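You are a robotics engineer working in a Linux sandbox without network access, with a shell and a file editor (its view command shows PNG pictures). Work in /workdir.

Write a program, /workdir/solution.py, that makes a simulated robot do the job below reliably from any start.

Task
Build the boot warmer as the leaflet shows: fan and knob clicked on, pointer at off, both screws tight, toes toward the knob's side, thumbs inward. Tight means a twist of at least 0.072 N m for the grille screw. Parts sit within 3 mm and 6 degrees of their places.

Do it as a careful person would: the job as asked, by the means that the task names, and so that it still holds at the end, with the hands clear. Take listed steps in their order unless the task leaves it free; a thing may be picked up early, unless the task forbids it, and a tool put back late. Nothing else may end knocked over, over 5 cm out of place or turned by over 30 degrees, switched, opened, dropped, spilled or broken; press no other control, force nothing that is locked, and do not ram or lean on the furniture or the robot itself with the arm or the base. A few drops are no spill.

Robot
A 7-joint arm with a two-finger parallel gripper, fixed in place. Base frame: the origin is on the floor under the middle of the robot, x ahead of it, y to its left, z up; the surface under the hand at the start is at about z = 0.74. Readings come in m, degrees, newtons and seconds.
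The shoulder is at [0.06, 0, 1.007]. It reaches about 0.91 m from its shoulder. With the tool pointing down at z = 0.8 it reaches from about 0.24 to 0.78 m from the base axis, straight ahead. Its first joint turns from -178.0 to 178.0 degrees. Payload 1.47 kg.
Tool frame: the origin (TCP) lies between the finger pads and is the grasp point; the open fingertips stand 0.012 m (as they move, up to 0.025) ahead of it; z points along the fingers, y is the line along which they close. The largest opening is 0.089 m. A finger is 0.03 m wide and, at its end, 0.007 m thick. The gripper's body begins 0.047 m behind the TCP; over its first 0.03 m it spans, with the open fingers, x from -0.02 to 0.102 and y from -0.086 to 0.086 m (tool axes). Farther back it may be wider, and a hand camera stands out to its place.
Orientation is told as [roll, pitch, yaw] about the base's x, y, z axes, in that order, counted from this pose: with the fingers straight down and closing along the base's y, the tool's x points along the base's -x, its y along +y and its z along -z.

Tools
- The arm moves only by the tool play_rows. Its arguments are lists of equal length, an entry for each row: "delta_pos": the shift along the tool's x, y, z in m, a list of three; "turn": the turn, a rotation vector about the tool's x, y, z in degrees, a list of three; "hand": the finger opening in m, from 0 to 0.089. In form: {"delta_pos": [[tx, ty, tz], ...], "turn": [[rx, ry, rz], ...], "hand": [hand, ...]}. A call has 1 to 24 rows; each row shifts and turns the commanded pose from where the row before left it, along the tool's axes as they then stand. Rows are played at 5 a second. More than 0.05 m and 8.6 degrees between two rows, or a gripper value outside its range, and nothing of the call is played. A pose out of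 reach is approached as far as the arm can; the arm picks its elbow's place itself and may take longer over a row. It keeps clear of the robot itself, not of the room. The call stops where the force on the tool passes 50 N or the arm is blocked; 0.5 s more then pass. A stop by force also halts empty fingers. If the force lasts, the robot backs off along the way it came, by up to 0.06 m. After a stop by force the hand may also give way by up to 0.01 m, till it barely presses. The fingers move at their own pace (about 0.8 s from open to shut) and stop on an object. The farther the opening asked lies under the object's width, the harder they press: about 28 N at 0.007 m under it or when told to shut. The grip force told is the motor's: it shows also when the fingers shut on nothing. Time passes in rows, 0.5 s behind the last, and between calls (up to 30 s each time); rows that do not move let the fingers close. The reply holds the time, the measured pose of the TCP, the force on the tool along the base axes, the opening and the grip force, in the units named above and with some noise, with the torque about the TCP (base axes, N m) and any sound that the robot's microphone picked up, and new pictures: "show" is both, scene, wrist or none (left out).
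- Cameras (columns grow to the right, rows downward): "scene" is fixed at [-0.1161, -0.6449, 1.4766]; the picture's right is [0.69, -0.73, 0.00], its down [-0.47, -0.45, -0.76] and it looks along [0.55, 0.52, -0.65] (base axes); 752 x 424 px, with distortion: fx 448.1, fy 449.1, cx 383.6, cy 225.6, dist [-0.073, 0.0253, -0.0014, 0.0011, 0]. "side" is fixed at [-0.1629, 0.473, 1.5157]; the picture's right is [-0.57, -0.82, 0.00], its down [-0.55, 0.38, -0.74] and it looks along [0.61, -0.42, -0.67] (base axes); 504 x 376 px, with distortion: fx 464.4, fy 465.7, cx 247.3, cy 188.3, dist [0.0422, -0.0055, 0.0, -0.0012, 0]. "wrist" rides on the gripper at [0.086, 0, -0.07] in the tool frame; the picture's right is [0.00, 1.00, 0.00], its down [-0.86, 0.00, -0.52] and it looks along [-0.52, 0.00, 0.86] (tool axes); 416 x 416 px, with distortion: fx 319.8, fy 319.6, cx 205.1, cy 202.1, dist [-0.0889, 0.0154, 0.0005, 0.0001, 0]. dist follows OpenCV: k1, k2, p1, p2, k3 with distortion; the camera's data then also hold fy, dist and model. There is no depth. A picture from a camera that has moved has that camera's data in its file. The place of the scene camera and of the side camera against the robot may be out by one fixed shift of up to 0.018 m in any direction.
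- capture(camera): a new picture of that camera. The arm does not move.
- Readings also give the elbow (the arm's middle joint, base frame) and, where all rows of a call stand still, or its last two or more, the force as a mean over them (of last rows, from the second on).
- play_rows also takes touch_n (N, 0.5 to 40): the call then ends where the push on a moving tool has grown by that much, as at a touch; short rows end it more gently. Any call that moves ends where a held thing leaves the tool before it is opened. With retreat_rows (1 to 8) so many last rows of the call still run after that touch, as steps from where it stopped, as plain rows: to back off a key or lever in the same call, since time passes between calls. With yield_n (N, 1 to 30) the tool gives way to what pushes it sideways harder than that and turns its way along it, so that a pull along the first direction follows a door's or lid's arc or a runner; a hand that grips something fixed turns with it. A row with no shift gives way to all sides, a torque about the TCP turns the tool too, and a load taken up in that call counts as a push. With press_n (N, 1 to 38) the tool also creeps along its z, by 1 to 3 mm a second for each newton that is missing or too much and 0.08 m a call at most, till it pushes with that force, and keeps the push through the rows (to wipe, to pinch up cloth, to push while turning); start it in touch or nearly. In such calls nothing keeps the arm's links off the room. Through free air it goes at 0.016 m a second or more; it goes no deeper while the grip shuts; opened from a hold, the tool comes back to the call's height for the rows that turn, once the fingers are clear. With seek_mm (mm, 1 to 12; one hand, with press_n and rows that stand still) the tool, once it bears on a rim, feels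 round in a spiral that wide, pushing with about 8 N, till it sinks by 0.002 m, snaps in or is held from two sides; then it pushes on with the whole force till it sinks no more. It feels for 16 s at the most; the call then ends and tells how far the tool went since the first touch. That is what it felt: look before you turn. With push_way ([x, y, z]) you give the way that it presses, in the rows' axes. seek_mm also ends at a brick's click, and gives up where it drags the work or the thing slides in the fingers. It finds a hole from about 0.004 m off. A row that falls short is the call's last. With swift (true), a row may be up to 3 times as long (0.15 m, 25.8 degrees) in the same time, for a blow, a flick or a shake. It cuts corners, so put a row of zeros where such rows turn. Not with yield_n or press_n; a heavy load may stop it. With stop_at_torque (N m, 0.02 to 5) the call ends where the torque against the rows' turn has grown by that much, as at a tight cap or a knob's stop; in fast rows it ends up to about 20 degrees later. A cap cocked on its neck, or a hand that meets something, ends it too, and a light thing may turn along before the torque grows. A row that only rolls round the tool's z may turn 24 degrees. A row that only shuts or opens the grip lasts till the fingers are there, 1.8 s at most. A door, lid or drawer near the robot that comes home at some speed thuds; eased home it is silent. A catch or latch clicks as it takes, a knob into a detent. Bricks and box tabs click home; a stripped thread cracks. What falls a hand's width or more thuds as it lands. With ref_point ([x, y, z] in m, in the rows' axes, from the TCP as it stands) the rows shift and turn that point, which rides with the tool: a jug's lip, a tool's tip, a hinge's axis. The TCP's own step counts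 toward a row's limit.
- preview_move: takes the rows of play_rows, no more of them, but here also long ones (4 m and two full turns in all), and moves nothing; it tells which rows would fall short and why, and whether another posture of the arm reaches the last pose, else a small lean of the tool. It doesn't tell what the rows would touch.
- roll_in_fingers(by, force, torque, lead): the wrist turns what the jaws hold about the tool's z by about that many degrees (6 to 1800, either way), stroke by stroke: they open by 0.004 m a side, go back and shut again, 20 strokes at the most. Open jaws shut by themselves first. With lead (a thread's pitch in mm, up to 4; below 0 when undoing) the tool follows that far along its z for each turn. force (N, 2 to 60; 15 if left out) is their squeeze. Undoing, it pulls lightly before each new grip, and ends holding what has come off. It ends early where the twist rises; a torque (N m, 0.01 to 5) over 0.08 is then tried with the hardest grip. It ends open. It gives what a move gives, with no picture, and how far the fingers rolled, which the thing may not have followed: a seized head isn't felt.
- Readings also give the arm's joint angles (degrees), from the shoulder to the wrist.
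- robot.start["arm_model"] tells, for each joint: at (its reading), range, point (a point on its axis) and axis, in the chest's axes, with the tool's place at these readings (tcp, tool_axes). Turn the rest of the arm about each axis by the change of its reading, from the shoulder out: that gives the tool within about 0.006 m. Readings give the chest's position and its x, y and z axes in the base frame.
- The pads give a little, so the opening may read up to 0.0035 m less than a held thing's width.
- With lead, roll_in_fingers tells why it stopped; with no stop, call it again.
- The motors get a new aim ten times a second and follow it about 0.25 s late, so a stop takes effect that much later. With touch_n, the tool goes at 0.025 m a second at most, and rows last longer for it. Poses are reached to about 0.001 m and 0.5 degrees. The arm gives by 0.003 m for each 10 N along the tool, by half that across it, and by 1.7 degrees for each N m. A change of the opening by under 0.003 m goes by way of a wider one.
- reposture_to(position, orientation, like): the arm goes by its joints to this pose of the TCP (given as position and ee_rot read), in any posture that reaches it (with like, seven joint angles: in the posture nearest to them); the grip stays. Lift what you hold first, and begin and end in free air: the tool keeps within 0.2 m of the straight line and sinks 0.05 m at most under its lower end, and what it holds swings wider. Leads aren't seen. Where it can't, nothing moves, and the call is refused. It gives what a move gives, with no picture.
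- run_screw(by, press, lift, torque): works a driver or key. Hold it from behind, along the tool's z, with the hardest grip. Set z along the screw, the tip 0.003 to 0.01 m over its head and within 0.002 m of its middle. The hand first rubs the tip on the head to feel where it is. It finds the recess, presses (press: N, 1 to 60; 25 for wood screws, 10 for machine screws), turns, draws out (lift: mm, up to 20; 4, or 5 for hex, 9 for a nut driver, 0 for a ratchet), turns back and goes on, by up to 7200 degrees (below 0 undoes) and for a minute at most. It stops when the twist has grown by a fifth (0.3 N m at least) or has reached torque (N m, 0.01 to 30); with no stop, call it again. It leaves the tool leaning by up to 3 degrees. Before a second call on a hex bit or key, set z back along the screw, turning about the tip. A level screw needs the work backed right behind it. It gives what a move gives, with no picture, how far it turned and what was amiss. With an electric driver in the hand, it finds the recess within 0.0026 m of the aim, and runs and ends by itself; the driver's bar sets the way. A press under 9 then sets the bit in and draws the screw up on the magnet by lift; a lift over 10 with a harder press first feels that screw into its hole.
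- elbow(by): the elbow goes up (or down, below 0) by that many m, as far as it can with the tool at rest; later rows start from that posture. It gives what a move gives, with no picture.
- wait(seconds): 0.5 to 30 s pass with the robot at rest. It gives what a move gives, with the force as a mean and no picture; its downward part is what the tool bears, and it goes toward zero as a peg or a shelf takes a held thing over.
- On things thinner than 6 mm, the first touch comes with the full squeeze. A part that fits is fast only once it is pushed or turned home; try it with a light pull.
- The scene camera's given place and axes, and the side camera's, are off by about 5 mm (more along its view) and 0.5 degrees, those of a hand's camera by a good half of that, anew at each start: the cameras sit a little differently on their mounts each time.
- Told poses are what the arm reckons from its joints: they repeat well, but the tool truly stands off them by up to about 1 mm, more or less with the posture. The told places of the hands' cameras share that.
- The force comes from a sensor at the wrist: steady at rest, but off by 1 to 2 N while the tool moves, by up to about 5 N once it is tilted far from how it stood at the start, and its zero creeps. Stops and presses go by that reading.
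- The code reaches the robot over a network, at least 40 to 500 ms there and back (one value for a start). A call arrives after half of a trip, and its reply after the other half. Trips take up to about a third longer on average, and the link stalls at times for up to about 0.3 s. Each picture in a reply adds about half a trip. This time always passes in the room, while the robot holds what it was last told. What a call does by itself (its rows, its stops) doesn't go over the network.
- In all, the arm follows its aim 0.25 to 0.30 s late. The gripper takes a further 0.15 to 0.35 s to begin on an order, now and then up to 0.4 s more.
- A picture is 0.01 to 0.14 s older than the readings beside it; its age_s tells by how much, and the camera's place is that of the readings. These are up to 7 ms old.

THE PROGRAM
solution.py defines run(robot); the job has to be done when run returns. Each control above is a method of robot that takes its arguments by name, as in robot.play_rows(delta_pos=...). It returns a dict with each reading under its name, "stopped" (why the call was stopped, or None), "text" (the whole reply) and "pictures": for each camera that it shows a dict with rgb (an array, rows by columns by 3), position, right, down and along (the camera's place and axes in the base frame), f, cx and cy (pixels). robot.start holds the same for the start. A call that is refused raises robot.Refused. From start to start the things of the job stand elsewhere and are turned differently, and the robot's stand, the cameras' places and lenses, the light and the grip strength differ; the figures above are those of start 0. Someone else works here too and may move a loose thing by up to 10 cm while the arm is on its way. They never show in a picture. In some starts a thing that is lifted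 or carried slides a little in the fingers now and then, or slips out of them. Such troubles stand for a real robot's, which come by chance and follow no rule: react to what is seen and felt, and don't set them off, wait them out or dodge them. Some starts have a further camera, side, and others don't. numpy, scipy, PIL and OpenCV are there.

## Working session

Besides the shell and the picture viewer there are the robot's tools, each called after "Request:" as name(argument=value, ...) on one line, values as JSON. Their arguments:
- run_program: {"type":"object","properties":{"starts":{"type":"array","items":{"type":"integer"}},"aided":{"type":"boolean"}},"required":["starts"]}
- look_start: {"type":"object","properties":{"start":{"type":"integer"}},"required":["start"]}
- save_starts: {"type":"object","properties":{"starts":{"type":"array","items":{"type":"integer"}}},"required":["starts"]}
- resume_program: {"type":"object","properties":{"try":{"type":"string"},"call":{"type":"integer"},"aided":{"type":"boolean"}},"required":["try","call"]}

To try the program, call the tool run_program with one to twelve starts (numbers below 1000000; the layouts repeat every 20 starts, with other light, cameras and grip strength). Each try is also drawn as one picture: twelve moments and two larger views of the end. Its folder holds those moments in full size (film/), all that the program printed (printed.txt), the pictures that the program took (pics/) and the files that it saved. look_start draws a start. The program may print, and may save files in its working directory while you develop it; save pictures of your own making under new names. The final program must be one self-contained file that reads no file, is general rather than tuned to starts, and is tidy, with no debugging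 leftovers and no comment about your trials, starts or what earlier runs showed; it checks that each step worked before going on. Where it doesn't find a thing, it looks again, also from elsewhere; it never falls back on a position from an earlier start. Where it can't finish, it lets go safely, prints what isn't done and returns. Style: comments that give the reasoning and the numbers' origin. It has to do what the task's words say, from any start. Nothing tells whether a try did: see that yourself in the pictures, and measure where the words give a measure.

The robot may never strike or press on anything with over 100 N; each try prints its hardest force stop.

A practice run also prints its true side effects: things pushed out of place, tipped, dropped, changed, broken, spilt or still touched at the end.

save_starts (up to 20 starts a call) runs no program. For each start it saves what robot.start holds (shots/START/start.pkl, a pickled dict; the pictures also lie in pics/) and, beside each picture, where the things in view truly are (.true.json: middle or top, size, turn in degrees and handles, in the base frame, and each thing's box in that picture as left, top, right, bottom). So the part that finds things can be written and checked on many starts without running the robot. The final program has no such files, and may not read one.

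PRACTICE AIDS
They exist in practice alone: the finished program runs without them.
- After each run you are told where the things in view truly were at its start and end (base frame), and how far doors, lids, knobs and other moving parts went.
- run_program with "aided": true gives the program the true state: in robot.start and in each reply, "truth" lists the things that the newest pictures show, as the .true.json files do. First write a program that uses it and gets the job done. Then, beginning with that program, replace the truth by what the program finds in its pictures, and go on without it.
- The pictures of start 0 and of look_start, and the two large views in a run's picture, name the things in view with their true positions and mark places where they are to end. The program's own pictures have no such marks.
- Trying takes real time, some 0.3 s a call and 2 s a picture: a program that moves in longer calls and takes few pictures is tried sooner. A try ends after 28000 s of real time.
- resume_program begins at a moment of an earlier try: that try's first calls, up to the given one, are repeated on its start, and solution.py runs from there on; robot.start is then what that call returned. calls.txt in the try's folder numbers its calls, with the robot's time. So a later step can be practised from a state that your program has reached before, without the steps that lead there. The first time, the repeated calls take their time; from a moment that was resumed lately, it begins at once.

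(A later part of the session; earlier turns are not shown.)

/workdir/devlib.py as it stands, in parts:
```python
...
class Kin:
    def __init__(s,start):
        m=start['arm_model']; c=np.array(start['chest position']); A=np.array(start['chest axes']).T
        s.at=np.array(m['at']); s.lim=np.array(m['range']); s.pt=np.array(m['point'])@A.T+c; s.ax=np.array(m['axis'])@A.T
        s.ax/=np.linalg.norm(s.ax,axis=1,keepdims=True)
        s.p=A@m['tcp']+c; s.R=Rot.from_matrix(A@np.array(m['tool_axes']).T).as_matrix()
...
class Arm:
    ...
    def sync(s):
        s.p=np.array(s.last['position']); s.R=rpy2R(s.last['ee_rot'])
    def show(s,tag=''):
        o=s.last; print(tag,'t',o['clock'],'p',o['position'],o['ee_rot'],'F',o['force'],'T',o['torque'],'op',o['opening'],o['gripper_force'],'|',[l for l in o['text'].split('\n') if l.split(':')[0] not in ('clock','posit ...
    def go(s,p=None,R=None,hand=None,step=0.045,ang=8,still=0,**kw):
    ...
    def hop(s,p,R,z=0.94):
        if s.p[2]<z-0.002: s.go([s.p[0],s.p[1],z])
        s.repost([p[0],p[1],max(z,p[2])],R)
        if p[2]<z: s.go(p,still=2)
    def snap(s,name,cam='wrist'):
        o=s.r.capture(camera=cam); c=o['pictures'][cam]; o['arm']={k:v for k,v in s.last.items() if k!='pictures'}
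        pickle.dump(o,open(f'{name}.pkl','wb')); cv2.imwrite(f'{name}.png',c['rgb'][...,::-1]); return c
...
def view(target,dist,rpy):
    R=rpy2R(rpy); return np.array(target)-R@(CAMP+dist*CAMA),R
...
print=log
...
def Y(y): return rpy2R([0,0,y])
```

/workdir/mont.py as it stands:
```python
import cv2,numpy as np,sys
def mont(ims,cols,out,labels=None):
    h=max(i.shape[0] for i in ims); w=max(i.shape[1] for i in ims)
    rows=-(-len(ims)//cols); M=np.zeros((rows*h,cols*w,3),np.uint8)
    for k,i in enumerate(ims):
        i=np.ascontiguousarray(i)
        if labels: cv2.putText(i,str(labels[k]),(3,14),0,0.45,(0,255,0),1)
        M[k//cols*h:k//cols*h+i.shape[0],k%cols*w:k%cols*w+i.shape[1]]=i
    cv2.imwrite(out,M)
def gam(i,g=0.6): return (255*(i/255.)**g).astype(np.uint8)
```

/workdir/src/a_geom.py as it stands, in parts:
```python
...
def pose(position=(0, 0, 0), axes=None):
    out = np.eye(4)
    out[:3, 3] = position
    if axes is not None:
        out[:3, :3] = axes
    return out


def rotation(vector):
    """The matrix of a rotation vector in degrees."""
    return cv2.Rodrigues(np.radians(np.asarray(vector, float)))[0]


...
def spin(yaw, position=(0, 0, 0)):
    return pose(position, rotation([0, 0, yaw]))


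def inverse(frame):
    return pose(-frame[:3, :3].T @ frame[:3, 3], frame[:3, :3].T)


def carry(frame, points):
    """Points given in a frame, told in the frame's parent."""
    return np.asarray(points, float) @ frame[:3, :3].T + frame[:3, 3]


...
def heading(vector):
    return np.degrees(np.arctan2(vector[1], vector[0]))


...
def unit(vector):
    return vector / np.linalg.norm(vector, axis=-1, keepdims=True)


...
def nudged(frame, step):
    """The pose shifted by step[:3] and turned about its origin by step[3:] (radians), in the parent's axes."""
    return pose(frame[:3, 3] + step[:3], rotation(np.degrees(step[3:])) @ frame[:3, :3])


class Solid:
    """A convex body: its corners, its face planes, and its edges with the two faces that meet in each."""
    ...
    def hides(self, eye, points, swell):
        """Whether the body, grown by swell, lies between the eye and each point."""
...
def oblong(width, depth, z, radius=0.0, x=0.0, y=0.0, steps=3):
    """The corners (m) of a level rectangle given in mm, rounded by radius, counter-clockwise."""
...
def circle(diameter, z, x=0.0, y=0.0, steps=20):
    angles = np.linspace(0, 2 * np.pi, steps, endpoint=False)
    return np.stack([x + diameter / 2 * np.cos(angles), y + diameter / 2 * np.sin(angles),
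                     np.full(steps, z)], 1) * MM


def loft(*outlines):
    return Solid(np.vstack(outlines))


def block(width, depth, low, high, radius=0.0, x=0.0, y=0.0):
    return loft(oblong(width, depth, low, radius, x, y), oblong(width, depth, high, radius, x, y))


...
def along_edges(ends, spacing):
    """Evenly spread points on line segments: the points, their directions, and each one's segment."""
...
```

View /workdir/v/b.png

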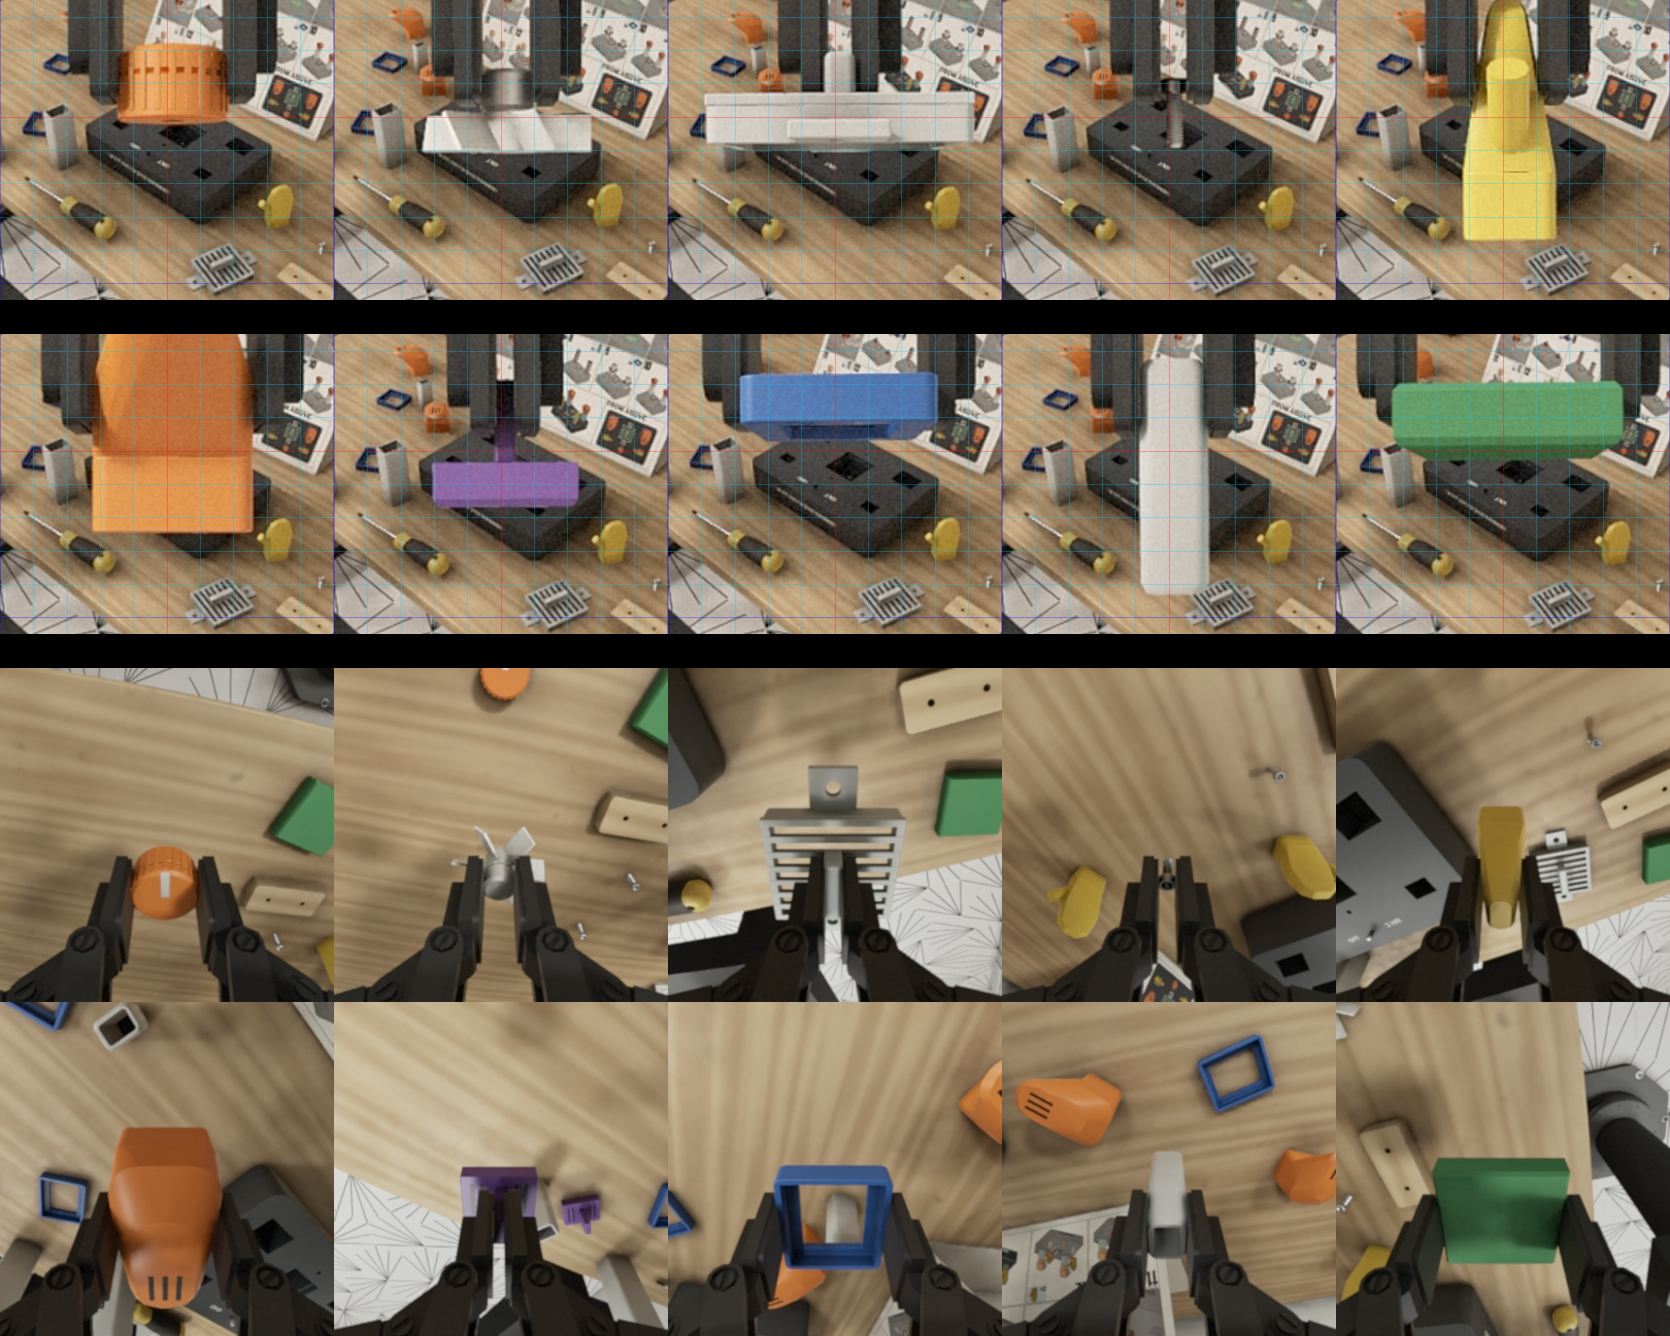

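```bash
cd /workdir; cat > src/c_edges.py <<'E'


# ---------------------------------------------------------------- pictures and edge fitting

class Picture:
    """A picture with its camera. frame is the camera's pose: x right, y down, z along the view."""

    def __init__(self, data, tool=None, opening=None):
        self.rgb = np.asarray(data["rgb"])[..., :3]
        self.size = np.array(self.rgb.shape[1::-1])
        self.focal = np.array([data["f"], data.get("fy", data["f"])], float)
        self.centre = np.array([data["cx"], data["cy"]], float)
        self.dist = np.array(data.get("dist", [0] * 5), float)
        axes = Rotation.from_matrix(np.array([data["right"], data["down"], data["along"]]).T).as_matrix()
        self.told = pose(data["position"], axes)
        self.frame = self.told
        self.tool, self.opening = tool, opening
        self.cache = {}

    @property
    def eye(self):
        return self.frame[:3, 3]

    def project(self, points):
        seen = (np.asarray(points, float) - self.eye) @ self.frame[:3, :3]
        depth = np.maximum(seen[..., 2], 1e-3)
        x, y = np.clip(seen[..., 0] / depth, -3, 3), np.clip(seen[..., 1] / depth, -3, 3)
        k1, k2, p1, p2, k3 = self.dist
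        r2 = np.minimum(x * x + y * y, 1.5)  # the lens polynomial means nothing far outside the picture
        gain = 1 + r2 * (k1 + r2 * (k2 + r2 * k3))
        return np.stack([x * gain + 2 * p1 * x * y + p2 * (r2 + 2 * x * x),
                         y * gain + p1 * (r2 + 2 * y * y) + 2 * p2 * x * y], -1) * self.focal + self.centre

    def rays(self, pixels):
        flat = (np.asarray(pixels, float).reshape(-1, 1, 2) - self.centre) / self.focal
        flat = cv2.undistortPoints(flat, np.eye(3), self.dist).reshape(-1, 2)
        return unit(np.c_[flat, np.ones(len(flat))] @ self.frame[:3, :3].T)

    def on_level(self, pixels, z):
        rays = self.rays(pixels)
        return self.eye + rays * ((z - self.eye[2]) / np.minimum(rays[:, 2:], -1e-3))

    def paint(self, mask, corners, value=1):
        """Fills the outline of a convex body's corners into a mask."""
        if np.all((corners - self.eye) @ self.frame[:3, 2] > 0.01):
            outline = cv2.convexHull((self.project(corners) * 8).round().astype(np.int32))
            cv2.fillConvexPoly(mask, outline, value, shift=3)

    @property
    def clear(self):
        """1 where the picture is not taken up by the robot's own fingers."""
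        if "clear" not in self.cache:
            mask = np.zeros(self.rgb.shape[:2], np.uint8)
            if self.tool is not None:
                for solid in finger_solids(self.opening):
                    self.paint(mask, carry(self.tool, solid.corners))
            self.cache["clear"] = 1 - cv2.dilate(mask, np.ones((7, 7), np.uint8))
        return self.cache["clear"]

    def sample(self, image, pixels):
        """Values of an image between its pixels; 0 outside it."""
        flat = np.asarray(pixels, np.float32).reshape(-1, 2)
        padded = np.zeros((-(-max(len(flat), 1) // 1024) * 1024, 2), np.float32)
        padded[:len(flat)] = flat
        values = cv2.remap(image, padded.reshape(-1, 1024, 2), None, cv2.INTER_LINEAR)
        return values.reshape((-1,) + image.shape[2:])[:len(flat)].reshape(pixels.shape[:-1] + image.shape[2:])

    @property
    def opponent(self):
        """Brightness and two colour differences. Brightness counts half, since shadows change it most."""
        if "opponent" not in self.cache:
            mix = np.array([[0.17, 0.17, 0.16], [0.8, -1.0, 0.0], [0.0, 0.72, -1.0]], np.float32)
            self.cache["opponent"] = cv2.GaussianBlur(self.rgb.astype(np.float32) @ mix.T, (0, 0), 0.7)
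        return self.cache["opponent"]


class Mark:
    """A closed line on a level face. sign is 1 if it is darker inside, -1 if lighter, 0 if either."""

    def __init__(self, outline, sign=0, facing=1):
        self.ends = np.stack([outline, np.roll(outline, -1, 0)], 1)
        self.sign, self.facing = sign, facing


class Shape:
    """A thing as convex solids, with marks drawn on them."""

    def __init__(self, solids, marks=()):
        self.solids, self.marks = list(solids), list(marks)
        self.corners = np.vstack([solid.corners for solid in self.solids])
        self.middle = (self.corners.min(0) + self.corners.max(0)) / 2
        self.radius = np.linalg.norm(self.corners - self.middle, axis=1).max()

    def edges(self, eye, spacing):
        """Points on the outlines, sharp creases and marks seen from eye: points, directions, signs."""
        found = []
        for solid in self.solids:
            front = np.einsum("efk,ek->ef", solid.faces, eye - solid.ends[:, 0]) > 0
            sharp = np.einsum("ek,ek->e", solid.faces[:, 0], solid.faces[:, 1]) < 0.3
            ends = solid.ends[(front[:, 0] != front[:, 1]) | (front.all(1) & sharp)]
            points, ways, _ = along_edges(ends, spacing)
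            seen = np.ones(len(points), bool)
            for other in self.solids:
                if other is not solid:
                    seen &= ~other.hides(eye, points, 0.3 * MM)
            found.append((points[seen], ways[seen], np.zeros(seen.sum())))
        for mark in self.marks:
            if (eye[2] - mark.ends[0, 0, 2]) * mark.facing > 0.25 * np.linalg.norm(eye - mark.ends[0, 0]):
                points, ways, _ = along_edges(mark.ends, spacing)
                seen = np.ones(len(points), bool)
                for solid in self.solids:
                    seen &= ~solid.hides(eye, points + mark.facing * 0.3 * MM * UP, 0)
                found.append((points[seen], ways[seen] * mark.facing, np.full(seen.sum(), mark.sign)))
        return [np.concatenate(column) for column in zip(*found)]


class Edges:
    """A shape's edge points in one picture, each with the offset (px) to the edge that the picture shows there."""

    def __init__(self, picture, shape, frame, reach, others=()):
        eye = carry(inverse(frame), picture.eye)
        spacing = max(3.0 * np.linalg.norm(eye - shape.middle) / picture.focal[0], shape.radius / 60)
        points, ways, signs = shape.edges(eye, spacing)
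        placed = carry(frame, points)
        pixels = picture.project(placed)
        along = picture.project(placed + 1e-4 * ways @ frame[:3, :3].T) - pixels
        use = (picture.sample(picture.clear, pixels) > 0) & np.all((pixels > 5) & (pixels < picture.size - 6), 1)
        use &= np.linalg.norm(along, axis=1) > 1e-4
        for other, where in others:
            back = inverse(where)
            for solid in other.solids:
                use &= ~solid.hides(carry(back, picture.eye), carry(back, placed), 1.5 * MM)
        self.picture, self.points, pixels, along = picture, points[use], pixels[use], unit(along[use])
        self.normals = np.stack([-along[:, 1], along[:, 0]], 1)

        steps = np.arange(-reach - 1.5, reach + 1.51, 0.5)
        grid = pixels[:, None] + steps[:, None] * self.normals[:, None]
        profile = sum(picture.sample(picture.opponent, grid + k * along[:, None]) for k in (-1, 0, 1)) / 3
        slope, steps = (profile[:, 3:] - profile[:, :-3]) / 1.5, (steps[3:] + steps[:-3]) / 2
        signs = signs[use, None]
        strength = np.where(signs == 0, np.linalg.norm(slope, axis=2), 2 * signs * slope[..., 0])
        left, mid, right = strength[:, :-2], strength[:, 1:-1], strength[:, 2:]
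        # Of several edges the nearer is preferred, unless a farther one is much stronger.
        merit = np.sqrt(np.maximum(mid, 0)) * np.exp(-0.5 * (steps[1:-1] / reach) ** 2) * ((mid >= left) & (mid > right))
        best, rows = merit.argmax(1), np.arange(len(pixels))
        left, mid, right = left[rows, best], mid[rows, best], right[rows, best]
        self.offsets = steps[best + 1] + 0.25 * np.clip((left - right) / np.minimum(left - 2 * mid + right, -1e-6), -1, 1)
        self.targets = pixels + self.offsets[:, None] * self.normals
        # Grain makes slopes of up to 2 grey levels per pixel; from 8 on an edge counts in full.
        self.weights = np.clip((mid - 2) / 6, 0, 1) * (merit[rows, best] > 0)

    def misses(self, frame):
        return np.einsum("nk,nk->n", self.picture.project(carry(frame, self.points)) - self.targets, self.normals)


LEVEL = np.eye(6)[[0, 1, 5]]  # the ways a thing can move on a level surface


def robust_step(misses, weights, count, scale, stiffness):
    """Gauss-Newton with Cauchy weights on misses(step); stiffness pulls each parameter toward no change."""
    step = np.zeros(count)
    rest = misses(step)
    slopes = np.stack([(misses(1e-5 * way) - rest) / 1e-5 for way in np.eye(count)], 1)
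    for _ in range(6):
        weighted = slopes.T * (weights / (1 + ((rest + slopes @ step) / scale) ** 2))
        step = -np.linalg.solve(weighted @ slopes + np.diag(stiffness), weighted @ rest)
    return step


def fit(shape, frame, pictures, freedom=LEVEL, reaches=(5, 3, 2, 2), others=()):
    """Moves a pose along the given freedoms till the shape's edges lie on those in the pictures.

    Gives the pose and the share of the shape's visible edge that the pictures bear out to within 1 px.
    """
    # What the edges leave undecided stays as it is: 10 mm or 0.5 rad cost as much as one pixel.
    stiffness = np.abs(freedom) @ np.array([1e4] * 3 + [4.0] * 3)
    for reach in reaches:
        edges = [Edges(picture, shape, frame, reach, others) for picture in pictures]
        weights = np.concatenate([e.weights for e in edges])
        if weights.sum() < 4:
            return frame, 0.0

        def misses(step):
            return np.concatenate([e.misses(nudged(frame, step @ freedom)) for e in edges])

        step = robust_step(misses, weights, len(freedom), max(0.5, reach / 4), stiffness)
        share = np.mean(np.minimum(2 * weights, 1) * (np.abs(misses(step)) < 1))
        frame = nudged(frame, step @ freedom)
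    return frame, share
E
cat > src/b0_hand.py <<'E'


# ---------------------------------------------------------------- the hand's shape

def tip_depth(opening):
    """How far the fingertips stand ahead of the TCP. They ride on 55 mm links: 12 mm open, 25 mm shut."""
    return 0.012 + 0.055 * (np.sqrt(1 - ((opening / 2 - 0.009) / 0.055) ** 2) - 0.7643)


def finger_solids(opening, known={}):
    """The fingers and their links in the tool frame, sized from pictures of the hand."""
    key = round(opening / MM * 2) / 2
    if key not in known:
        half, tip = key / 2, tip_depth(key * MM) / MM
        known[key] = []
        for side in (-1, 1):
            known[key] += [
                block(30, 7, tip - 42, tip, y=side * (half + 3.5)),
                block(30, 13, tip - 42, tip - 8, y=side * (half + 8)),
                loft(oblong(22, 17, tip - 40, y=side * (half + 10)), oblong(22, 17, tip - 54, y=side * (half + 10)),
                     oblong(22, 1, tip - 72, y=side * (half + 41)), oblong(22, 1, tip - 84, y=side * (half + 41)),
                     oblong(22, 14, -62, y=side * 20))]
    return known[key]
E
cat > mfit.py <<'E'
import sys,glob,pickle
for f in ['a_geom','b0_hand','c_edges']: exec(open(f'/workdir/src/{f}.py').read())
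from scipy.optimize import least_squares
from mont import mont,gam
H=np.array([-0.66,1.25,-3.75,-0.04,-0.26,0.12])
MOUNT=pose(H[:3]*MM,rotation(H[3:]).T)
st=pickle.load(open('/workdir/shots/0/start.pkl','rb'))
def cam_in_tool(st):
    m=st['arm_model']; A=np.array(st['chest axes']).T
    T=pose(A@m['tcp']+st['chest position'],Rotation.from_matrix(A@np.array(m['tool_axes']).T).as_matrix())
    return inverse(T)@Picture(st['pictures']['wrist']).told
CIT=cam_in_tool(st)
def load(f,mount=MOUNT):
    o=pickle.load(open('/workdir/runs/'+f+'.pkl','rb')); p=Picture(o['pictures']['wrist'],None,o.get('arm',{}).get('opening',0.089))
    p.tool=p.told@inverse(CIT); p.frame=p.told@mount; return p
def overlay(p,shape,frame,size=280,g=0.75,others=(),half=None):
    c=p.project(carry(frame,shape.middle)); u=p.project(carry(frame,shape.corners)); h=half or max(18,np.abs(u-c).max()*1.15); k=size/2/h
    im=cv2.warpAffine(gam(p.rgb,g)[...,::-1].copy(),np.array([[k,0,size/2-k*c[0]],[0,k,size/2-k*c[1]]]),(size,size),flags=cv2.INTER_CUBIC)
    e=Edges(p,shape,frame,2,others)
    for q,w,o in zip(p.project(carry(frame,e.points)),e.weights,e.offsets):
        cv2.circle(im,tuple(((q-c)*k*8+size*4).astype(int)),8,(0,255,0) if abs(o)<.7 and w>.3 else (0,0,255),-1,cv2.LINE_AA,3)
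    return im
def tune(build,d0,sets,fixed=(),prior=0.5):
    "build(d)->(list of point arrays, marks); sets=[(frame,pictures)]"
    keys=[k for k in d0 if k not in fixed]; d=dict(d0)
    def raw(d): s,m=build(**d); return np.vstack(list(s)+[k.ends[:,0] for k in m])
    def shp(d): s,m=build(**d); return Shape([Solid(a) for a in s],m)
    frames=[f for f,_ in sets]
    for reach in (5,4,3,2,2,2):
        sh=shp(d); V=raw(d); obs=[]
        ends=np.concatenate([s.ends for s in sh.solids]+[m.ends for m in sh.marks])
        idx=np.linalg.norm(ends[:,:,None]-V,axis=3).argmin(2); sp=ends[:,1]-ends[:,0]
        for i,(_,ps) in enumerate(sets):
            if reach==5: frames[i],_=fit(sh,frames[i],ps,reaches=(8,5,3))
            for p in ps:
                e=Edges(p,sh,frames[i],reach)
                t=np.clip(np.einsum('nek,ek->ne',e.points[:,None]-ends[:,0],sp)/(sp**2).sum(1),0,1)
                j=np.linalg.norm(ends[:,0]+t[...,None]*sp-e.points[:,None],axis=2).argmin(1)
                obs.append((i,e,idx[j],t[np.arange(len(j)),j][:,None]))
        def res(x):
            V=raw({**d,**dict(zip(keys,x))}); r=[(x[:len(keys)]-[d0[k] for k in keys])*prior]
            F=[nudged(f,(x[len(keys)+3*i:][:3]*[MM,MM,.02])@LEVEL) for i,f in enumerate(frames)]
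            for i,e,ij,t in obs:
                e.points=V[ij[:,0]]*(1-t)+V[ij[:,1]]*t; r.append(e.misses(F[i])*np.sqrt(e.weights))
            return np.concatenate(r)
        o=least_squares(res,np.r_[[d[k] for k in keys],np.zeros(3*len(sets))],loss='cauchy',f_scale=max(.4,reach/5),max_nfev=15)
        d.update(zip(keys,o.x)); frames=[nudged(f,(o.x[len(keys)+3*i:][:3]*[MM,MM,.02])@LEVEL) for i,f in enumerate(frames)]
    sh=shp(d)
    print(build.__name__,{k:round(float(v),1) for k,v in d.items()},'med',np.median(np.abs(o.fun)).round(2),[(np.round(f[:2,3]*1000,1).tolist(),round(float(heading(f[:,0])),1)) for f in frames])
    return sh,frames
E
cat > m1.py <<'E'
from mfit import *
import os
def L(*pats): return [load(f[len('runs/'):-4]) for p in pats for f in sorted(glob.glob(f'runs/{p}.pkl'))]
V=np.vstack
def B(w,d,a,b,r=0,x=0,y=0): return V([oblong(w,d,a,r,x,y),oblong(w,d,b,r,x,y)])
def C(d,a,b,x=0,y=0): return V([circle(d,a,x,y),circle(d,b,x,y)])
def knob(d,h,d2,h2,px,pl,pw): return [V([C(d,0,h),circle(d2,h2)])],[Mark(oblong(pl,pw,h2,x=px),-1)]
def fan(d,h,r,bz,lean,th,ph,bl): 
    S=[C(d,0,h)]
    for k in range(7):
        b=V([oblong(r-7,th,bl,x=(r+7)/2,y=-lean),oblong(r-7,th,bz,x=(r+7)/2,y=lean)]); S.append(carry(spin(ph+k*360/7),b))
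    return S,[]
def grille(w,d,h,tw,tl,t0,t1,hw,hl,hh,sw,sl,sp,hd,hv): return [B(w,d,0,h),B(tw,tl,t0,t1),B(hw,hl,h,hh)],[Mark(oblong(sl,sw,h,y=k*sp)) for k in range(-3,4)]+[Mark(circle(hd,t1,0,s*hv)) for s in(-1,1)]
def pod(w,d,h,hw,hl,hh): return [B(w,d,0,h),B(hw,hl,h,hh)],[]
def collar(w,d,h,t,r,iw,idd,fz): return [B(w,d,0,h,r)],[Mark(oblong(w-2*t,d-2*t,h))]
def filt(w,h,c): return [V([B(w,w,c,h-c),B(w-2*c,w-2*c,0,h)])],[]
def tube(w,d,h,r,t): return [B(w,d,0,h,r)],[Mark(oblong(w-2*t,d-2*t,h),1)]
def screw(d,a,b,d2,s): return [V([C(d,a,b),circle(d2,20)]),C(s,0,a)],[]
def boot(w,d,h,w1,y1a,y1b,z1,r1,w2,y2a,y2b,z2,r2,w3,y3a,y3b,z3,r3,sy,sl,sx):
    return [B(w,d,0,h,1.5),V([oblong(w,d,h,1.5)]+[oblong(a,c-b,z,r,0,(b+c)/2) for a,b,c,z,r in[(w1,y1a,y1b,z1,r1),(w2,y2a,y2b,z2,r2),(w3,y3a,y3b,z3,r3)]])],[Mark(oblong(2,sl,z3,x=k*sx,y=sy),1) for k in(-1,0,1)]
def glove(w,d,h,w1,d1,z1,r1,w2,d2,z2,r2,w3,d3,z3,r3,ta,tz,tb,tzz,td):
    ax=unit(np.array([tb-ta,0,tzz-tz])); Rm=np.stack([np.cross([0,1,0],ax),[0,1,0],ax],1)
    th=V([circle(td,0,steps=12)@Rm.T+np.array(p)*MM for p in([ta,0,tz],[tb,0,tzz])])
    return [B(w,d,0,h,1.5),V([oblong(w,d,h,1.5)]+[oblong(a,b,z,r) for a,b,z,r in[(w1,d1,z1,r1),(w2,d2,z2,r2),(w3,d3,z3,r3)]]),th],[]
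S=lambda x,y,yaw:spin(yaw,[x,y,0.74])
J=dict(
knob=(knob,dict(d=32,h=18,d2=30,h2=20,px=-9,pl=14,pw=4),[(S(.3435,-.517,10),L('004_start0/knob?'))],['h2']),
fan=(fan,dict(d=16,h=24,r=24,bz=10,lean=3.5,th=1.5,ph=0,bl=0.5),[(S(.435,-.505,93),L('004_start0/fan?','006_start0/fanlow?'))],['ph']),
grille=(grille,dict(w=66,d=68,h=11.5,tw=22,tl=108,t0=1,t1=4,hw=8,hl=38,hh=25,sw=4.6,sl=59,sp=9,hd=6,hv=44),[(S(.382,-.262,-107),L('004_start0/grille?','006_start0/grillelow?'))],[]),
pod=(pod,dict(w=40,d=30,h=12,hw=6,hl=18,hh=36),[(S(.397,.423,121),L('006_start0/podlow?','005_start0/pod0','005_start0/collar?'))],[]),
collar=(collar,dict(w=58,d=50,h=12,t=3,r=2,iw=41,idd=31,fz=3),[(S(.575,.331,-77),L('006_start0/collar?'))],[]),
filt=(filt,dict(w=58,h=16,c=1.5),[(S(.338,-.38,76),L('004_start0/filt?'))],[]),
gtube=(tube,dict(w=25,d=19,h=65,r=2,t=2),[(S(.6,.26,-13),L('006_start0/gtube?'))],[]),
btube=(tube,dict(w=40,d=30,h=110,r=2,t=2),[(S(.382,.086,-9),L('004_start0/tip?'))],[]),
screw=(screw,dict(d=9,a=16,b=18.5,d2=6,s=4.8),[(S(.595,-.372,0),L('004_start0/s2?'))],[]),
boot=(boot,dict(w=47,d=37,h=20,w1=47,y1a=-36,y1b=20,z1=42,r1=12,w2=36,y2a=-52,y2b=16,z2=54,r2=14,w3=26,y3a=-48,y3b=0,z3=60,r3=9,sy=-34,sl=18,sx=7),[(S(.563+.0113,.184+.0113,-45),L('006_start0/boot?','006_start0/bootlow?'))],['z3']),
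glove=(glove,dict(w=32,d=26,h=20,w1=40,d1=22,z1=42,r1=6,w2=32,d2=15,z2=64,r2=5,w3=16,d3=10,z3=70,r3=3,ta=14,tz=30,tb=29,tzz=48,td=11),[(S(.511+.0056,-.255-.0033,150),L('004_start0/glove?','006_start0/glovelow?'))],['z3']))
ims=[]
for k in sys.argv[1:]:
    b,d,sets,fx=J[k]; sh,F=tune(b,d,sets,fx)
    ps=sets[0][1]; ims+=[overlay(ps[i],sh,F[0],270) for i in np.linspace(0,len(ps)-1,3 if len(sys.argv)>4 else 6).round().astype(int)]
mont(ims,6,'v/a.png')
E
time python3 m1.py knob fan grille pod collar filt gtube btube screw boot glove
```

```text
knob {'d': 32.4, 'h': 18.3, 'd2': 30.0, 'h2': 20.0, 'px': -8.8, 'pl': 14.0, 'pw': 4.1} med 0.32 [([343.0, -515.7], 10.0)]
fan {'d': 16.3, 'h': 22.3, 'r': 24.7, 'bz': 10.2, 'lean': 2.8, 'th': 0.8, 'ph': 0.0, 'bl': -1.8} med 0.01 [([434.7, -505.5], 91.5)]
grille {'w': 66.0, 'd': 66.1, 'h': 11.9, 'tw': 22.1, 'tl': 108.1, 't0': 3.7, 't1': 3.8, 'hw': 7.3, 'hl': 35.3, 'hh': 24.3, 'sw': 4.4, 'sl': 57.8, 'sp': 8.9, 'hd': 6.2, 'hv': 44.0} med 0.22 [([381.1, -262.8], -107.2)]
pod {'w': 39.5, 'd': 29.6, 'h': 11.8, 'hw': 5.4, 'hl': 15.3, 'hh': 35.7} med 0.33 [([397.0, 422.3], 121.5)]
collar {'w': 58.2, 'd': 50.1, 'h': 11.7, 't': 3.2, 'r': 4.7, 'iw': 41.0, 'idd': 31.0, 'fz': 3.0} med 0.17 [([575.0, 329.6], -77.0)]
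filt {'w': 57.5, 'h': 15.9, 'c': 1.8} med 0.2 [([337.6, -380.2], 76.0)]
tube {'w': 23.6, 'd': 17.0, 'h': 65.3, 'r': 0.6, 't': 2.3} med 0.22 [([600.1, 259.4], -14.4)]
tube {'w': 38.5, 'd': 29.4, 'h': 110.2, 'r': 1.8, 't': 2.9} med 0.29 [([381.8, 85.1], -9.1)]
screw {'d': 7.9, 'a': 18.2, 'b': 19.5, 'd2': 6.0, 's': 4.7} med 0.29 [([593.9, -372.7], -48.1)]
boot {'w': 46.1, 'd': 36.0, 'h': 24.8, 'w1': 47.3, 'y1a': -31.9, 'y1b': 20.4, 'z1': 42.1, 'r1': 13.6, 'w2': 32.8, 'y2a': -52.2, 'y2b': 8.8, 'z2': 55.8, 'r2': 16.3, 'w3': 27.3, 'y3a': -48.2, 'y3b': -15.9, 'z3': 60.0, 'r3': 10.5, 'sy': -31.7, 'sl': 18.0, 'sx': 6.0} med 0.23 [([573.8, 194.3], -45.1)]
glove {'w': 28.9, 'd': 25.1, 'h': 19.2, 'w1': 38.1, 'd1': 18.1, 'z1': 43.8, 'r1': 4.6, 'w2': 29.1, 'd2': 10.3, 'z2': 64.4, 'r2': 2.1, 'w3': 17.2, 'd3': 8.2, 'z3': 70.0, 'r3': 3.4, 'ta': 14.6, 'tz': 28.9, 'tb': 29.4, 'tzz': 46.3, 'td': 11.0} med 0.32 [([516.3, -259.7], 149.8)]
real	0m17.456s
user	0m28.862s
sys	0m0.288s
```

View /workdir/v/a.png

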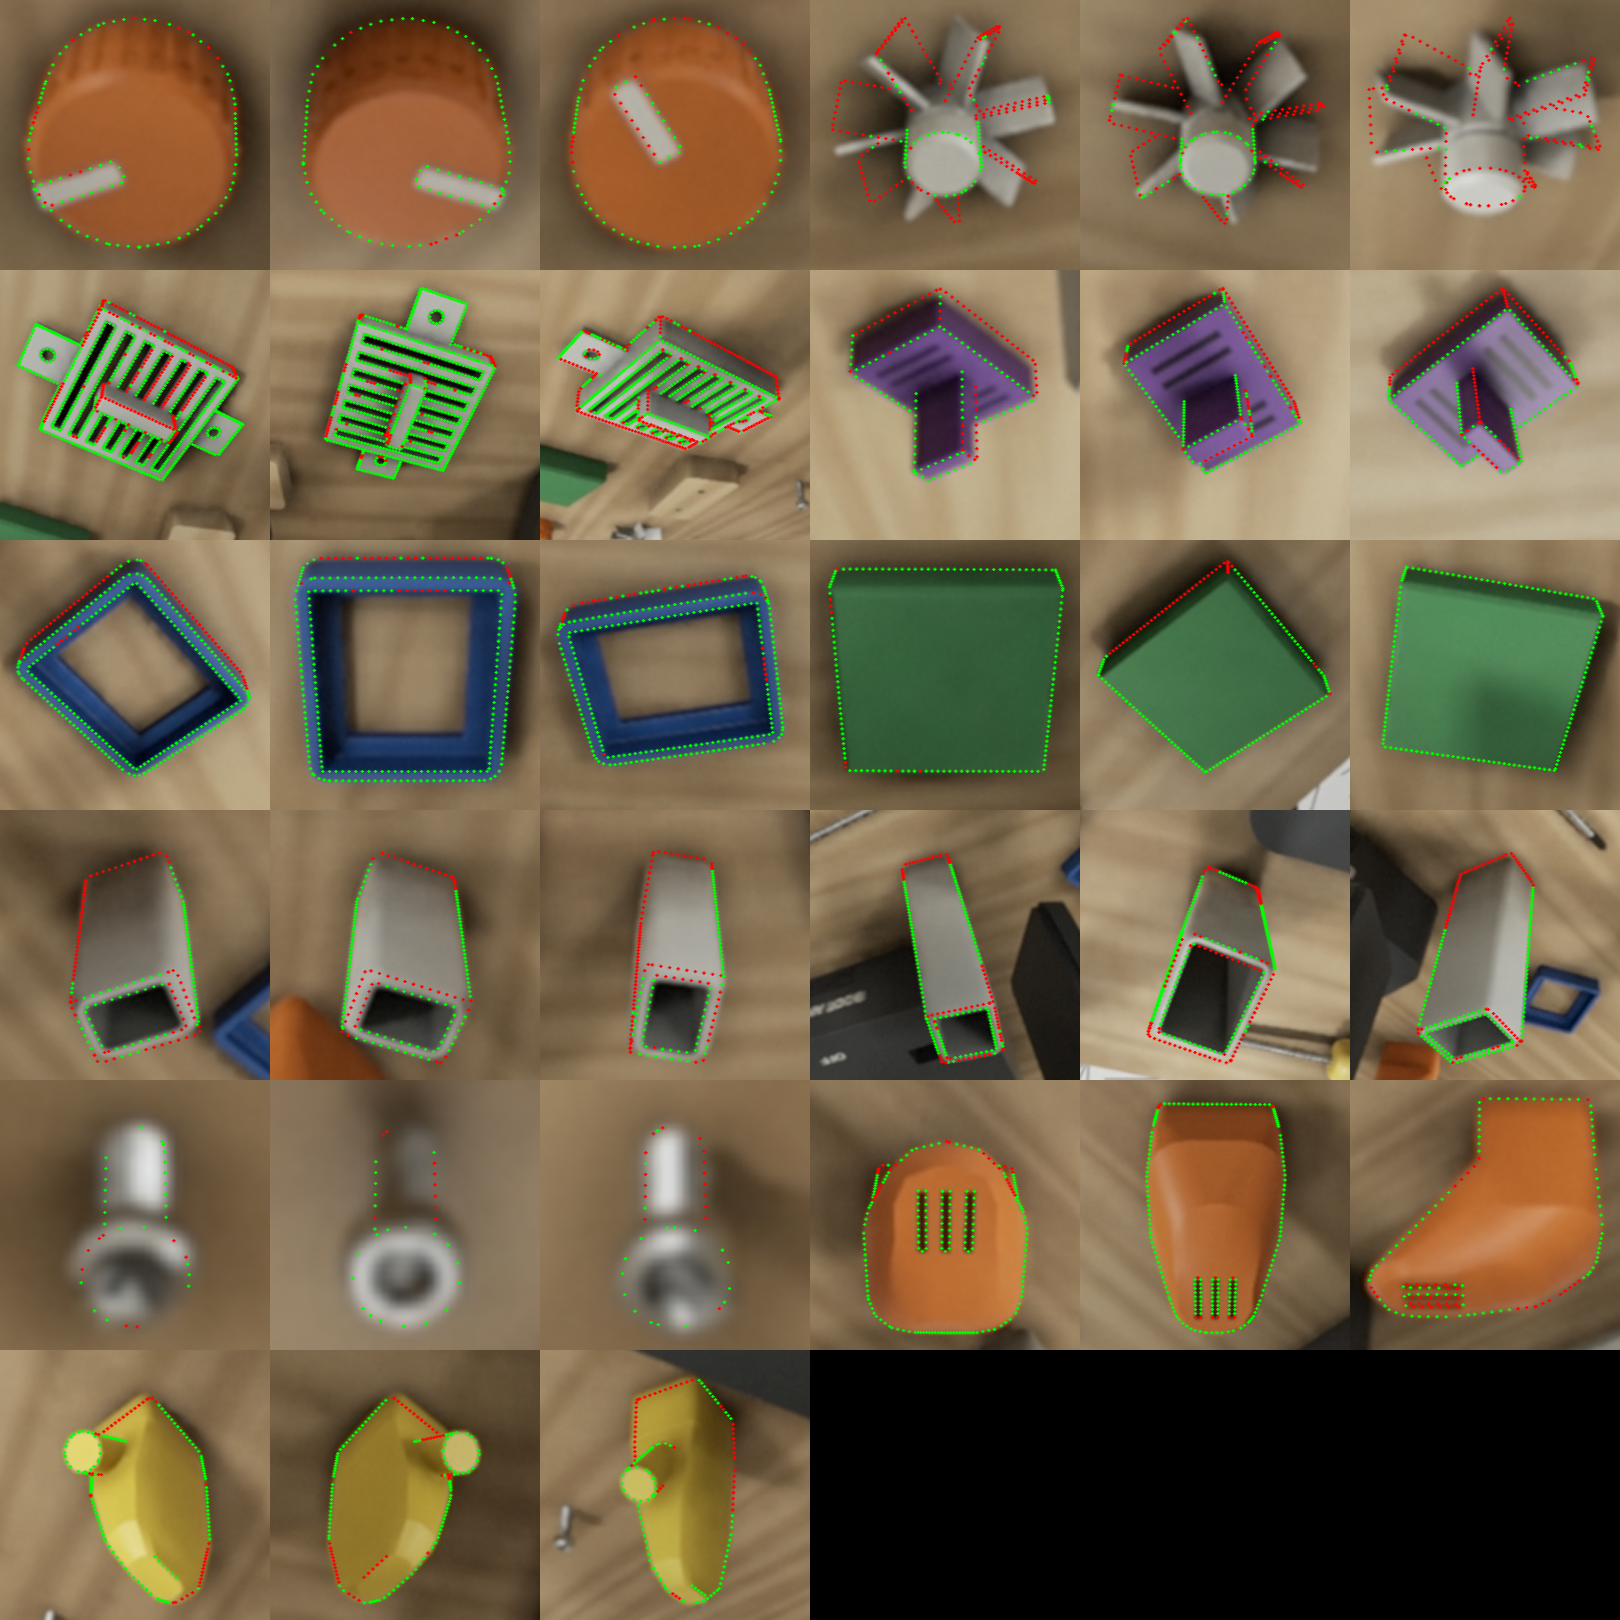

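```bash
cd /workdir; cat >> devlib.py <<'E'
def Bp(u,v,z=0): return np.array([0.5136+v/1000,-0.0510-u/1000,0.795+z/1000])
def mkarm(robot):
    if 'arm_model' not in robot.start: robot.start['arm_model']=(s0:=pickle.load(open('/workdir/shots/0/start.pkl','rb')))['arm_model']
    a=Arm(robot); return a
def pick(a,k,xy,zt,yaw,w,sq=0.008,off=0,z=0.94):
    "returns the height of the TCP over the part's foot"
    a.go([a.p[0],a.p[1],max(z,a.p[2])],hand=min(0.089,w+0.02))
    p=np.r_[xy,0.74+zt+tip(w)]+Y(yaw)[:,0]*off
    a.hop(p+[0,0,0.04],Y(yaw),z); a.go(p,still=2,step=0.02); fix(a)
    a.go(hand=max(0,w-sq),still=2); a.show(k+' shut'); e=np.array(a.last['position'])-p; print('   err',e.round(4)*1000)
    a.go(p+[0,0,0.1]); return a.last['position'][2]-0.1-0.74
def fix(a):
    p,R=a.p.copy(),a.R.copy()
    e=p-np.array(a.last['position'])
    if np.linalg.norm(e)>0.00025:
        a.go(p+e,still=2); a.p=p
def foot(a,h,tag): 
    a.show(tag); print('    -> foot at',round((a.last['position'][2]-h-0.795)*1000,1),'uv',np.round([(-0.051-a.last['position'][1])*1000,(a.last['position'][0]-0.5136)*1000],1))
def put(a,k,u,v,yaw,h,z0,z1,touch=3,off=0,z=0.94):
    p=Bp(u,v,z0)+[0,0,h]+Y(yaw)[:,0]*off
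    a.hop(p,Y(yaw),z); fix(a); a.snap(k+'_over')
    a.go(p+[0,0,(z1-z0)/1000],touch_n=touch,step=0.003); foot(a,h,k+' touch')
def press(a,k,h,n,rows=6,**kw):
    a.go(still=rows,press_n=n,**kw); foot(a,h,f'{k} press {n} {kw}')
E
cat > solution.py <<'E'
import sys; sys.path.insert(0,'/workdir')
from devlib import *
def run(robot):
    a=mkarm(robot)
    h=pick(a,'fan',(0.4347,-0.5055),0.013,90,0.016)
    put(a,'fan',0,15,90,h,5,-60)
    press(a,'fan',h,5); press(a,'fan',h,12); press(a,'fan',h,20)
    a.go(a.p+[0,0,0.008],touch_n=3,step=0.001); foot(a,h,'pull')
    a.go(hand=0.022,still=3); a.go(a.p+[0,0,0.08]); a.snap('fan_done')
    h=pick(a,'filter',(0.3376,-0.3802),0.009,76,0.058,0.004)
    put(a,'filter',0,15,90,h,4,-20)
    press(a,'filter',h,5)
    a.go(hand=0.07,still=3); a.go(a.p+[0,0,0.08]); a.snap('filter_done')
    h=pick(a,'grille',(0.3811,-0.2628),0.014,-107.2+90+180,0.008)
    put(a,'grille',0,15,180,h,12,-5)
    press(a,'grille',h,5);press(a,'grille',h,12)
    a.go(a.p+[0,0,0.003],still=2); foot(a,h,'ease')
    a.go(hand=0.02,still=3); a.go(a.p+[0,0,0.06]); a.snap('grille_done')
    h=pick(a,'screw',(0.5943,-0.3727),0.0155,90,0.009)
    a.snap('screw_held')
    put(a,'screw',0,-29,90,h,8,-8,touch=2)
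    a.snap('screw_in')
    press(a,'screw',h,4)
    for i in range(4):
        a.last=robot.roll_in_fingers(by=360,lead=0.8,torque=0.075); a.sync(); foot(a,h,'roll'); a.snap(f'roll{i}')
E
```

```text
(no output)
```

Request:
run_program(starts=[0], aided=true)

```text
start 0: the program ran to its end; ended at 149 s after 79 calls; force stops 0; side effects: bd screw0 is still touched; picture: runs/008_start0/film.png
truly, at the start (base frame, m): filter pad middle [0.338, -0.38, 0.748], turned 76.0 degrees; fan grille middle [0.382, -0.262, 0.752], turned -107.0 degrees; scent pod middle [0.359, 0.294, 0.758], turned 134.0 degrees; boot tube middle [0.306, 0.187, 0.795], turned 103.0 degrees; drip collar middle [0.575, 0.331, 0.746], turned -77.0 degrees; boot nozzle middle [0.563, 0.184, 0.77], turned -45.0 degrees; glove tube middle [0.353, 0.351, 0.772], turned 153.0 degrees; glove nozzle middle [0.511, -0.255, 0.775], turned 150.0 degrees; scent pod middle [0.397, 0.423, 0.758], turned 121.0 degrees; boot tube middle [0.382, 0.086, 0.795], turned -9.0 degrees; drip collar middle [0.419, 0.2, 0.746], turned 31.0 degrees; boot nozzle middle [0.678, 0.398, 0.77], turned -114.0 degrees; glove tube middle [0.6, 0.26, 0.772], turned -13.0 degrees; glove nozzle middle [0.723, -0.33, 0.775], turned -73.0 degrees; fan wheel middle [0.435, -0.505, 0.752], turned 93.0 degrees; grille screw middle [0.595, -0.372, 0.75], turned -135.0 degrees
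truly, at the end (base frame, m): filter pad middle [0.528, -0.05, 0.795], turned 90.0 degrees; fan grille middle [0.528, -0.049, 0.807], turned -90.0 degrees; scent pod middle [0.359, 0.294, 0.758], turned 134.0 degrees; boot tube middle [0.306, 0.187, 0.795], turned 103.0 degrees; drip collar middle [0.575, 0.331, 0.746], turned -77.0 degrees; boot nozzle middle [0.563, 0.184, 0.77], turned -45.0 degrees; glove tube middle [0.353, 0.351, 0.772], turned 153.0 degrees; glove nozzle middle [0.511, -0.255, 0.775], turned 150.0 degrees; scent pod middle [0.397, 0.423, 0.758], turned 121.0 degrees; boot tube middle [0.382, 0.086, 0.795], turned -9.0 degrees; drip collar middle [0.419, 0.2, 0.746], turned 31.0 degrees; boot nozzle middle [0.678, 0.398, 0.77], turned -114.0 degrees; glove tube middle [0.6, 0.26, 0.772], turned -13.0 degrees; glove nozzle middle [0.723, -0.33, 0.775], turned -73.0 degrees; fan wheel middle [0.529, -0.05, 0.772], turned 93.0 degrees; grille screw middle [0.507, -0.345, 0.75], turned -56.0 degrees
```

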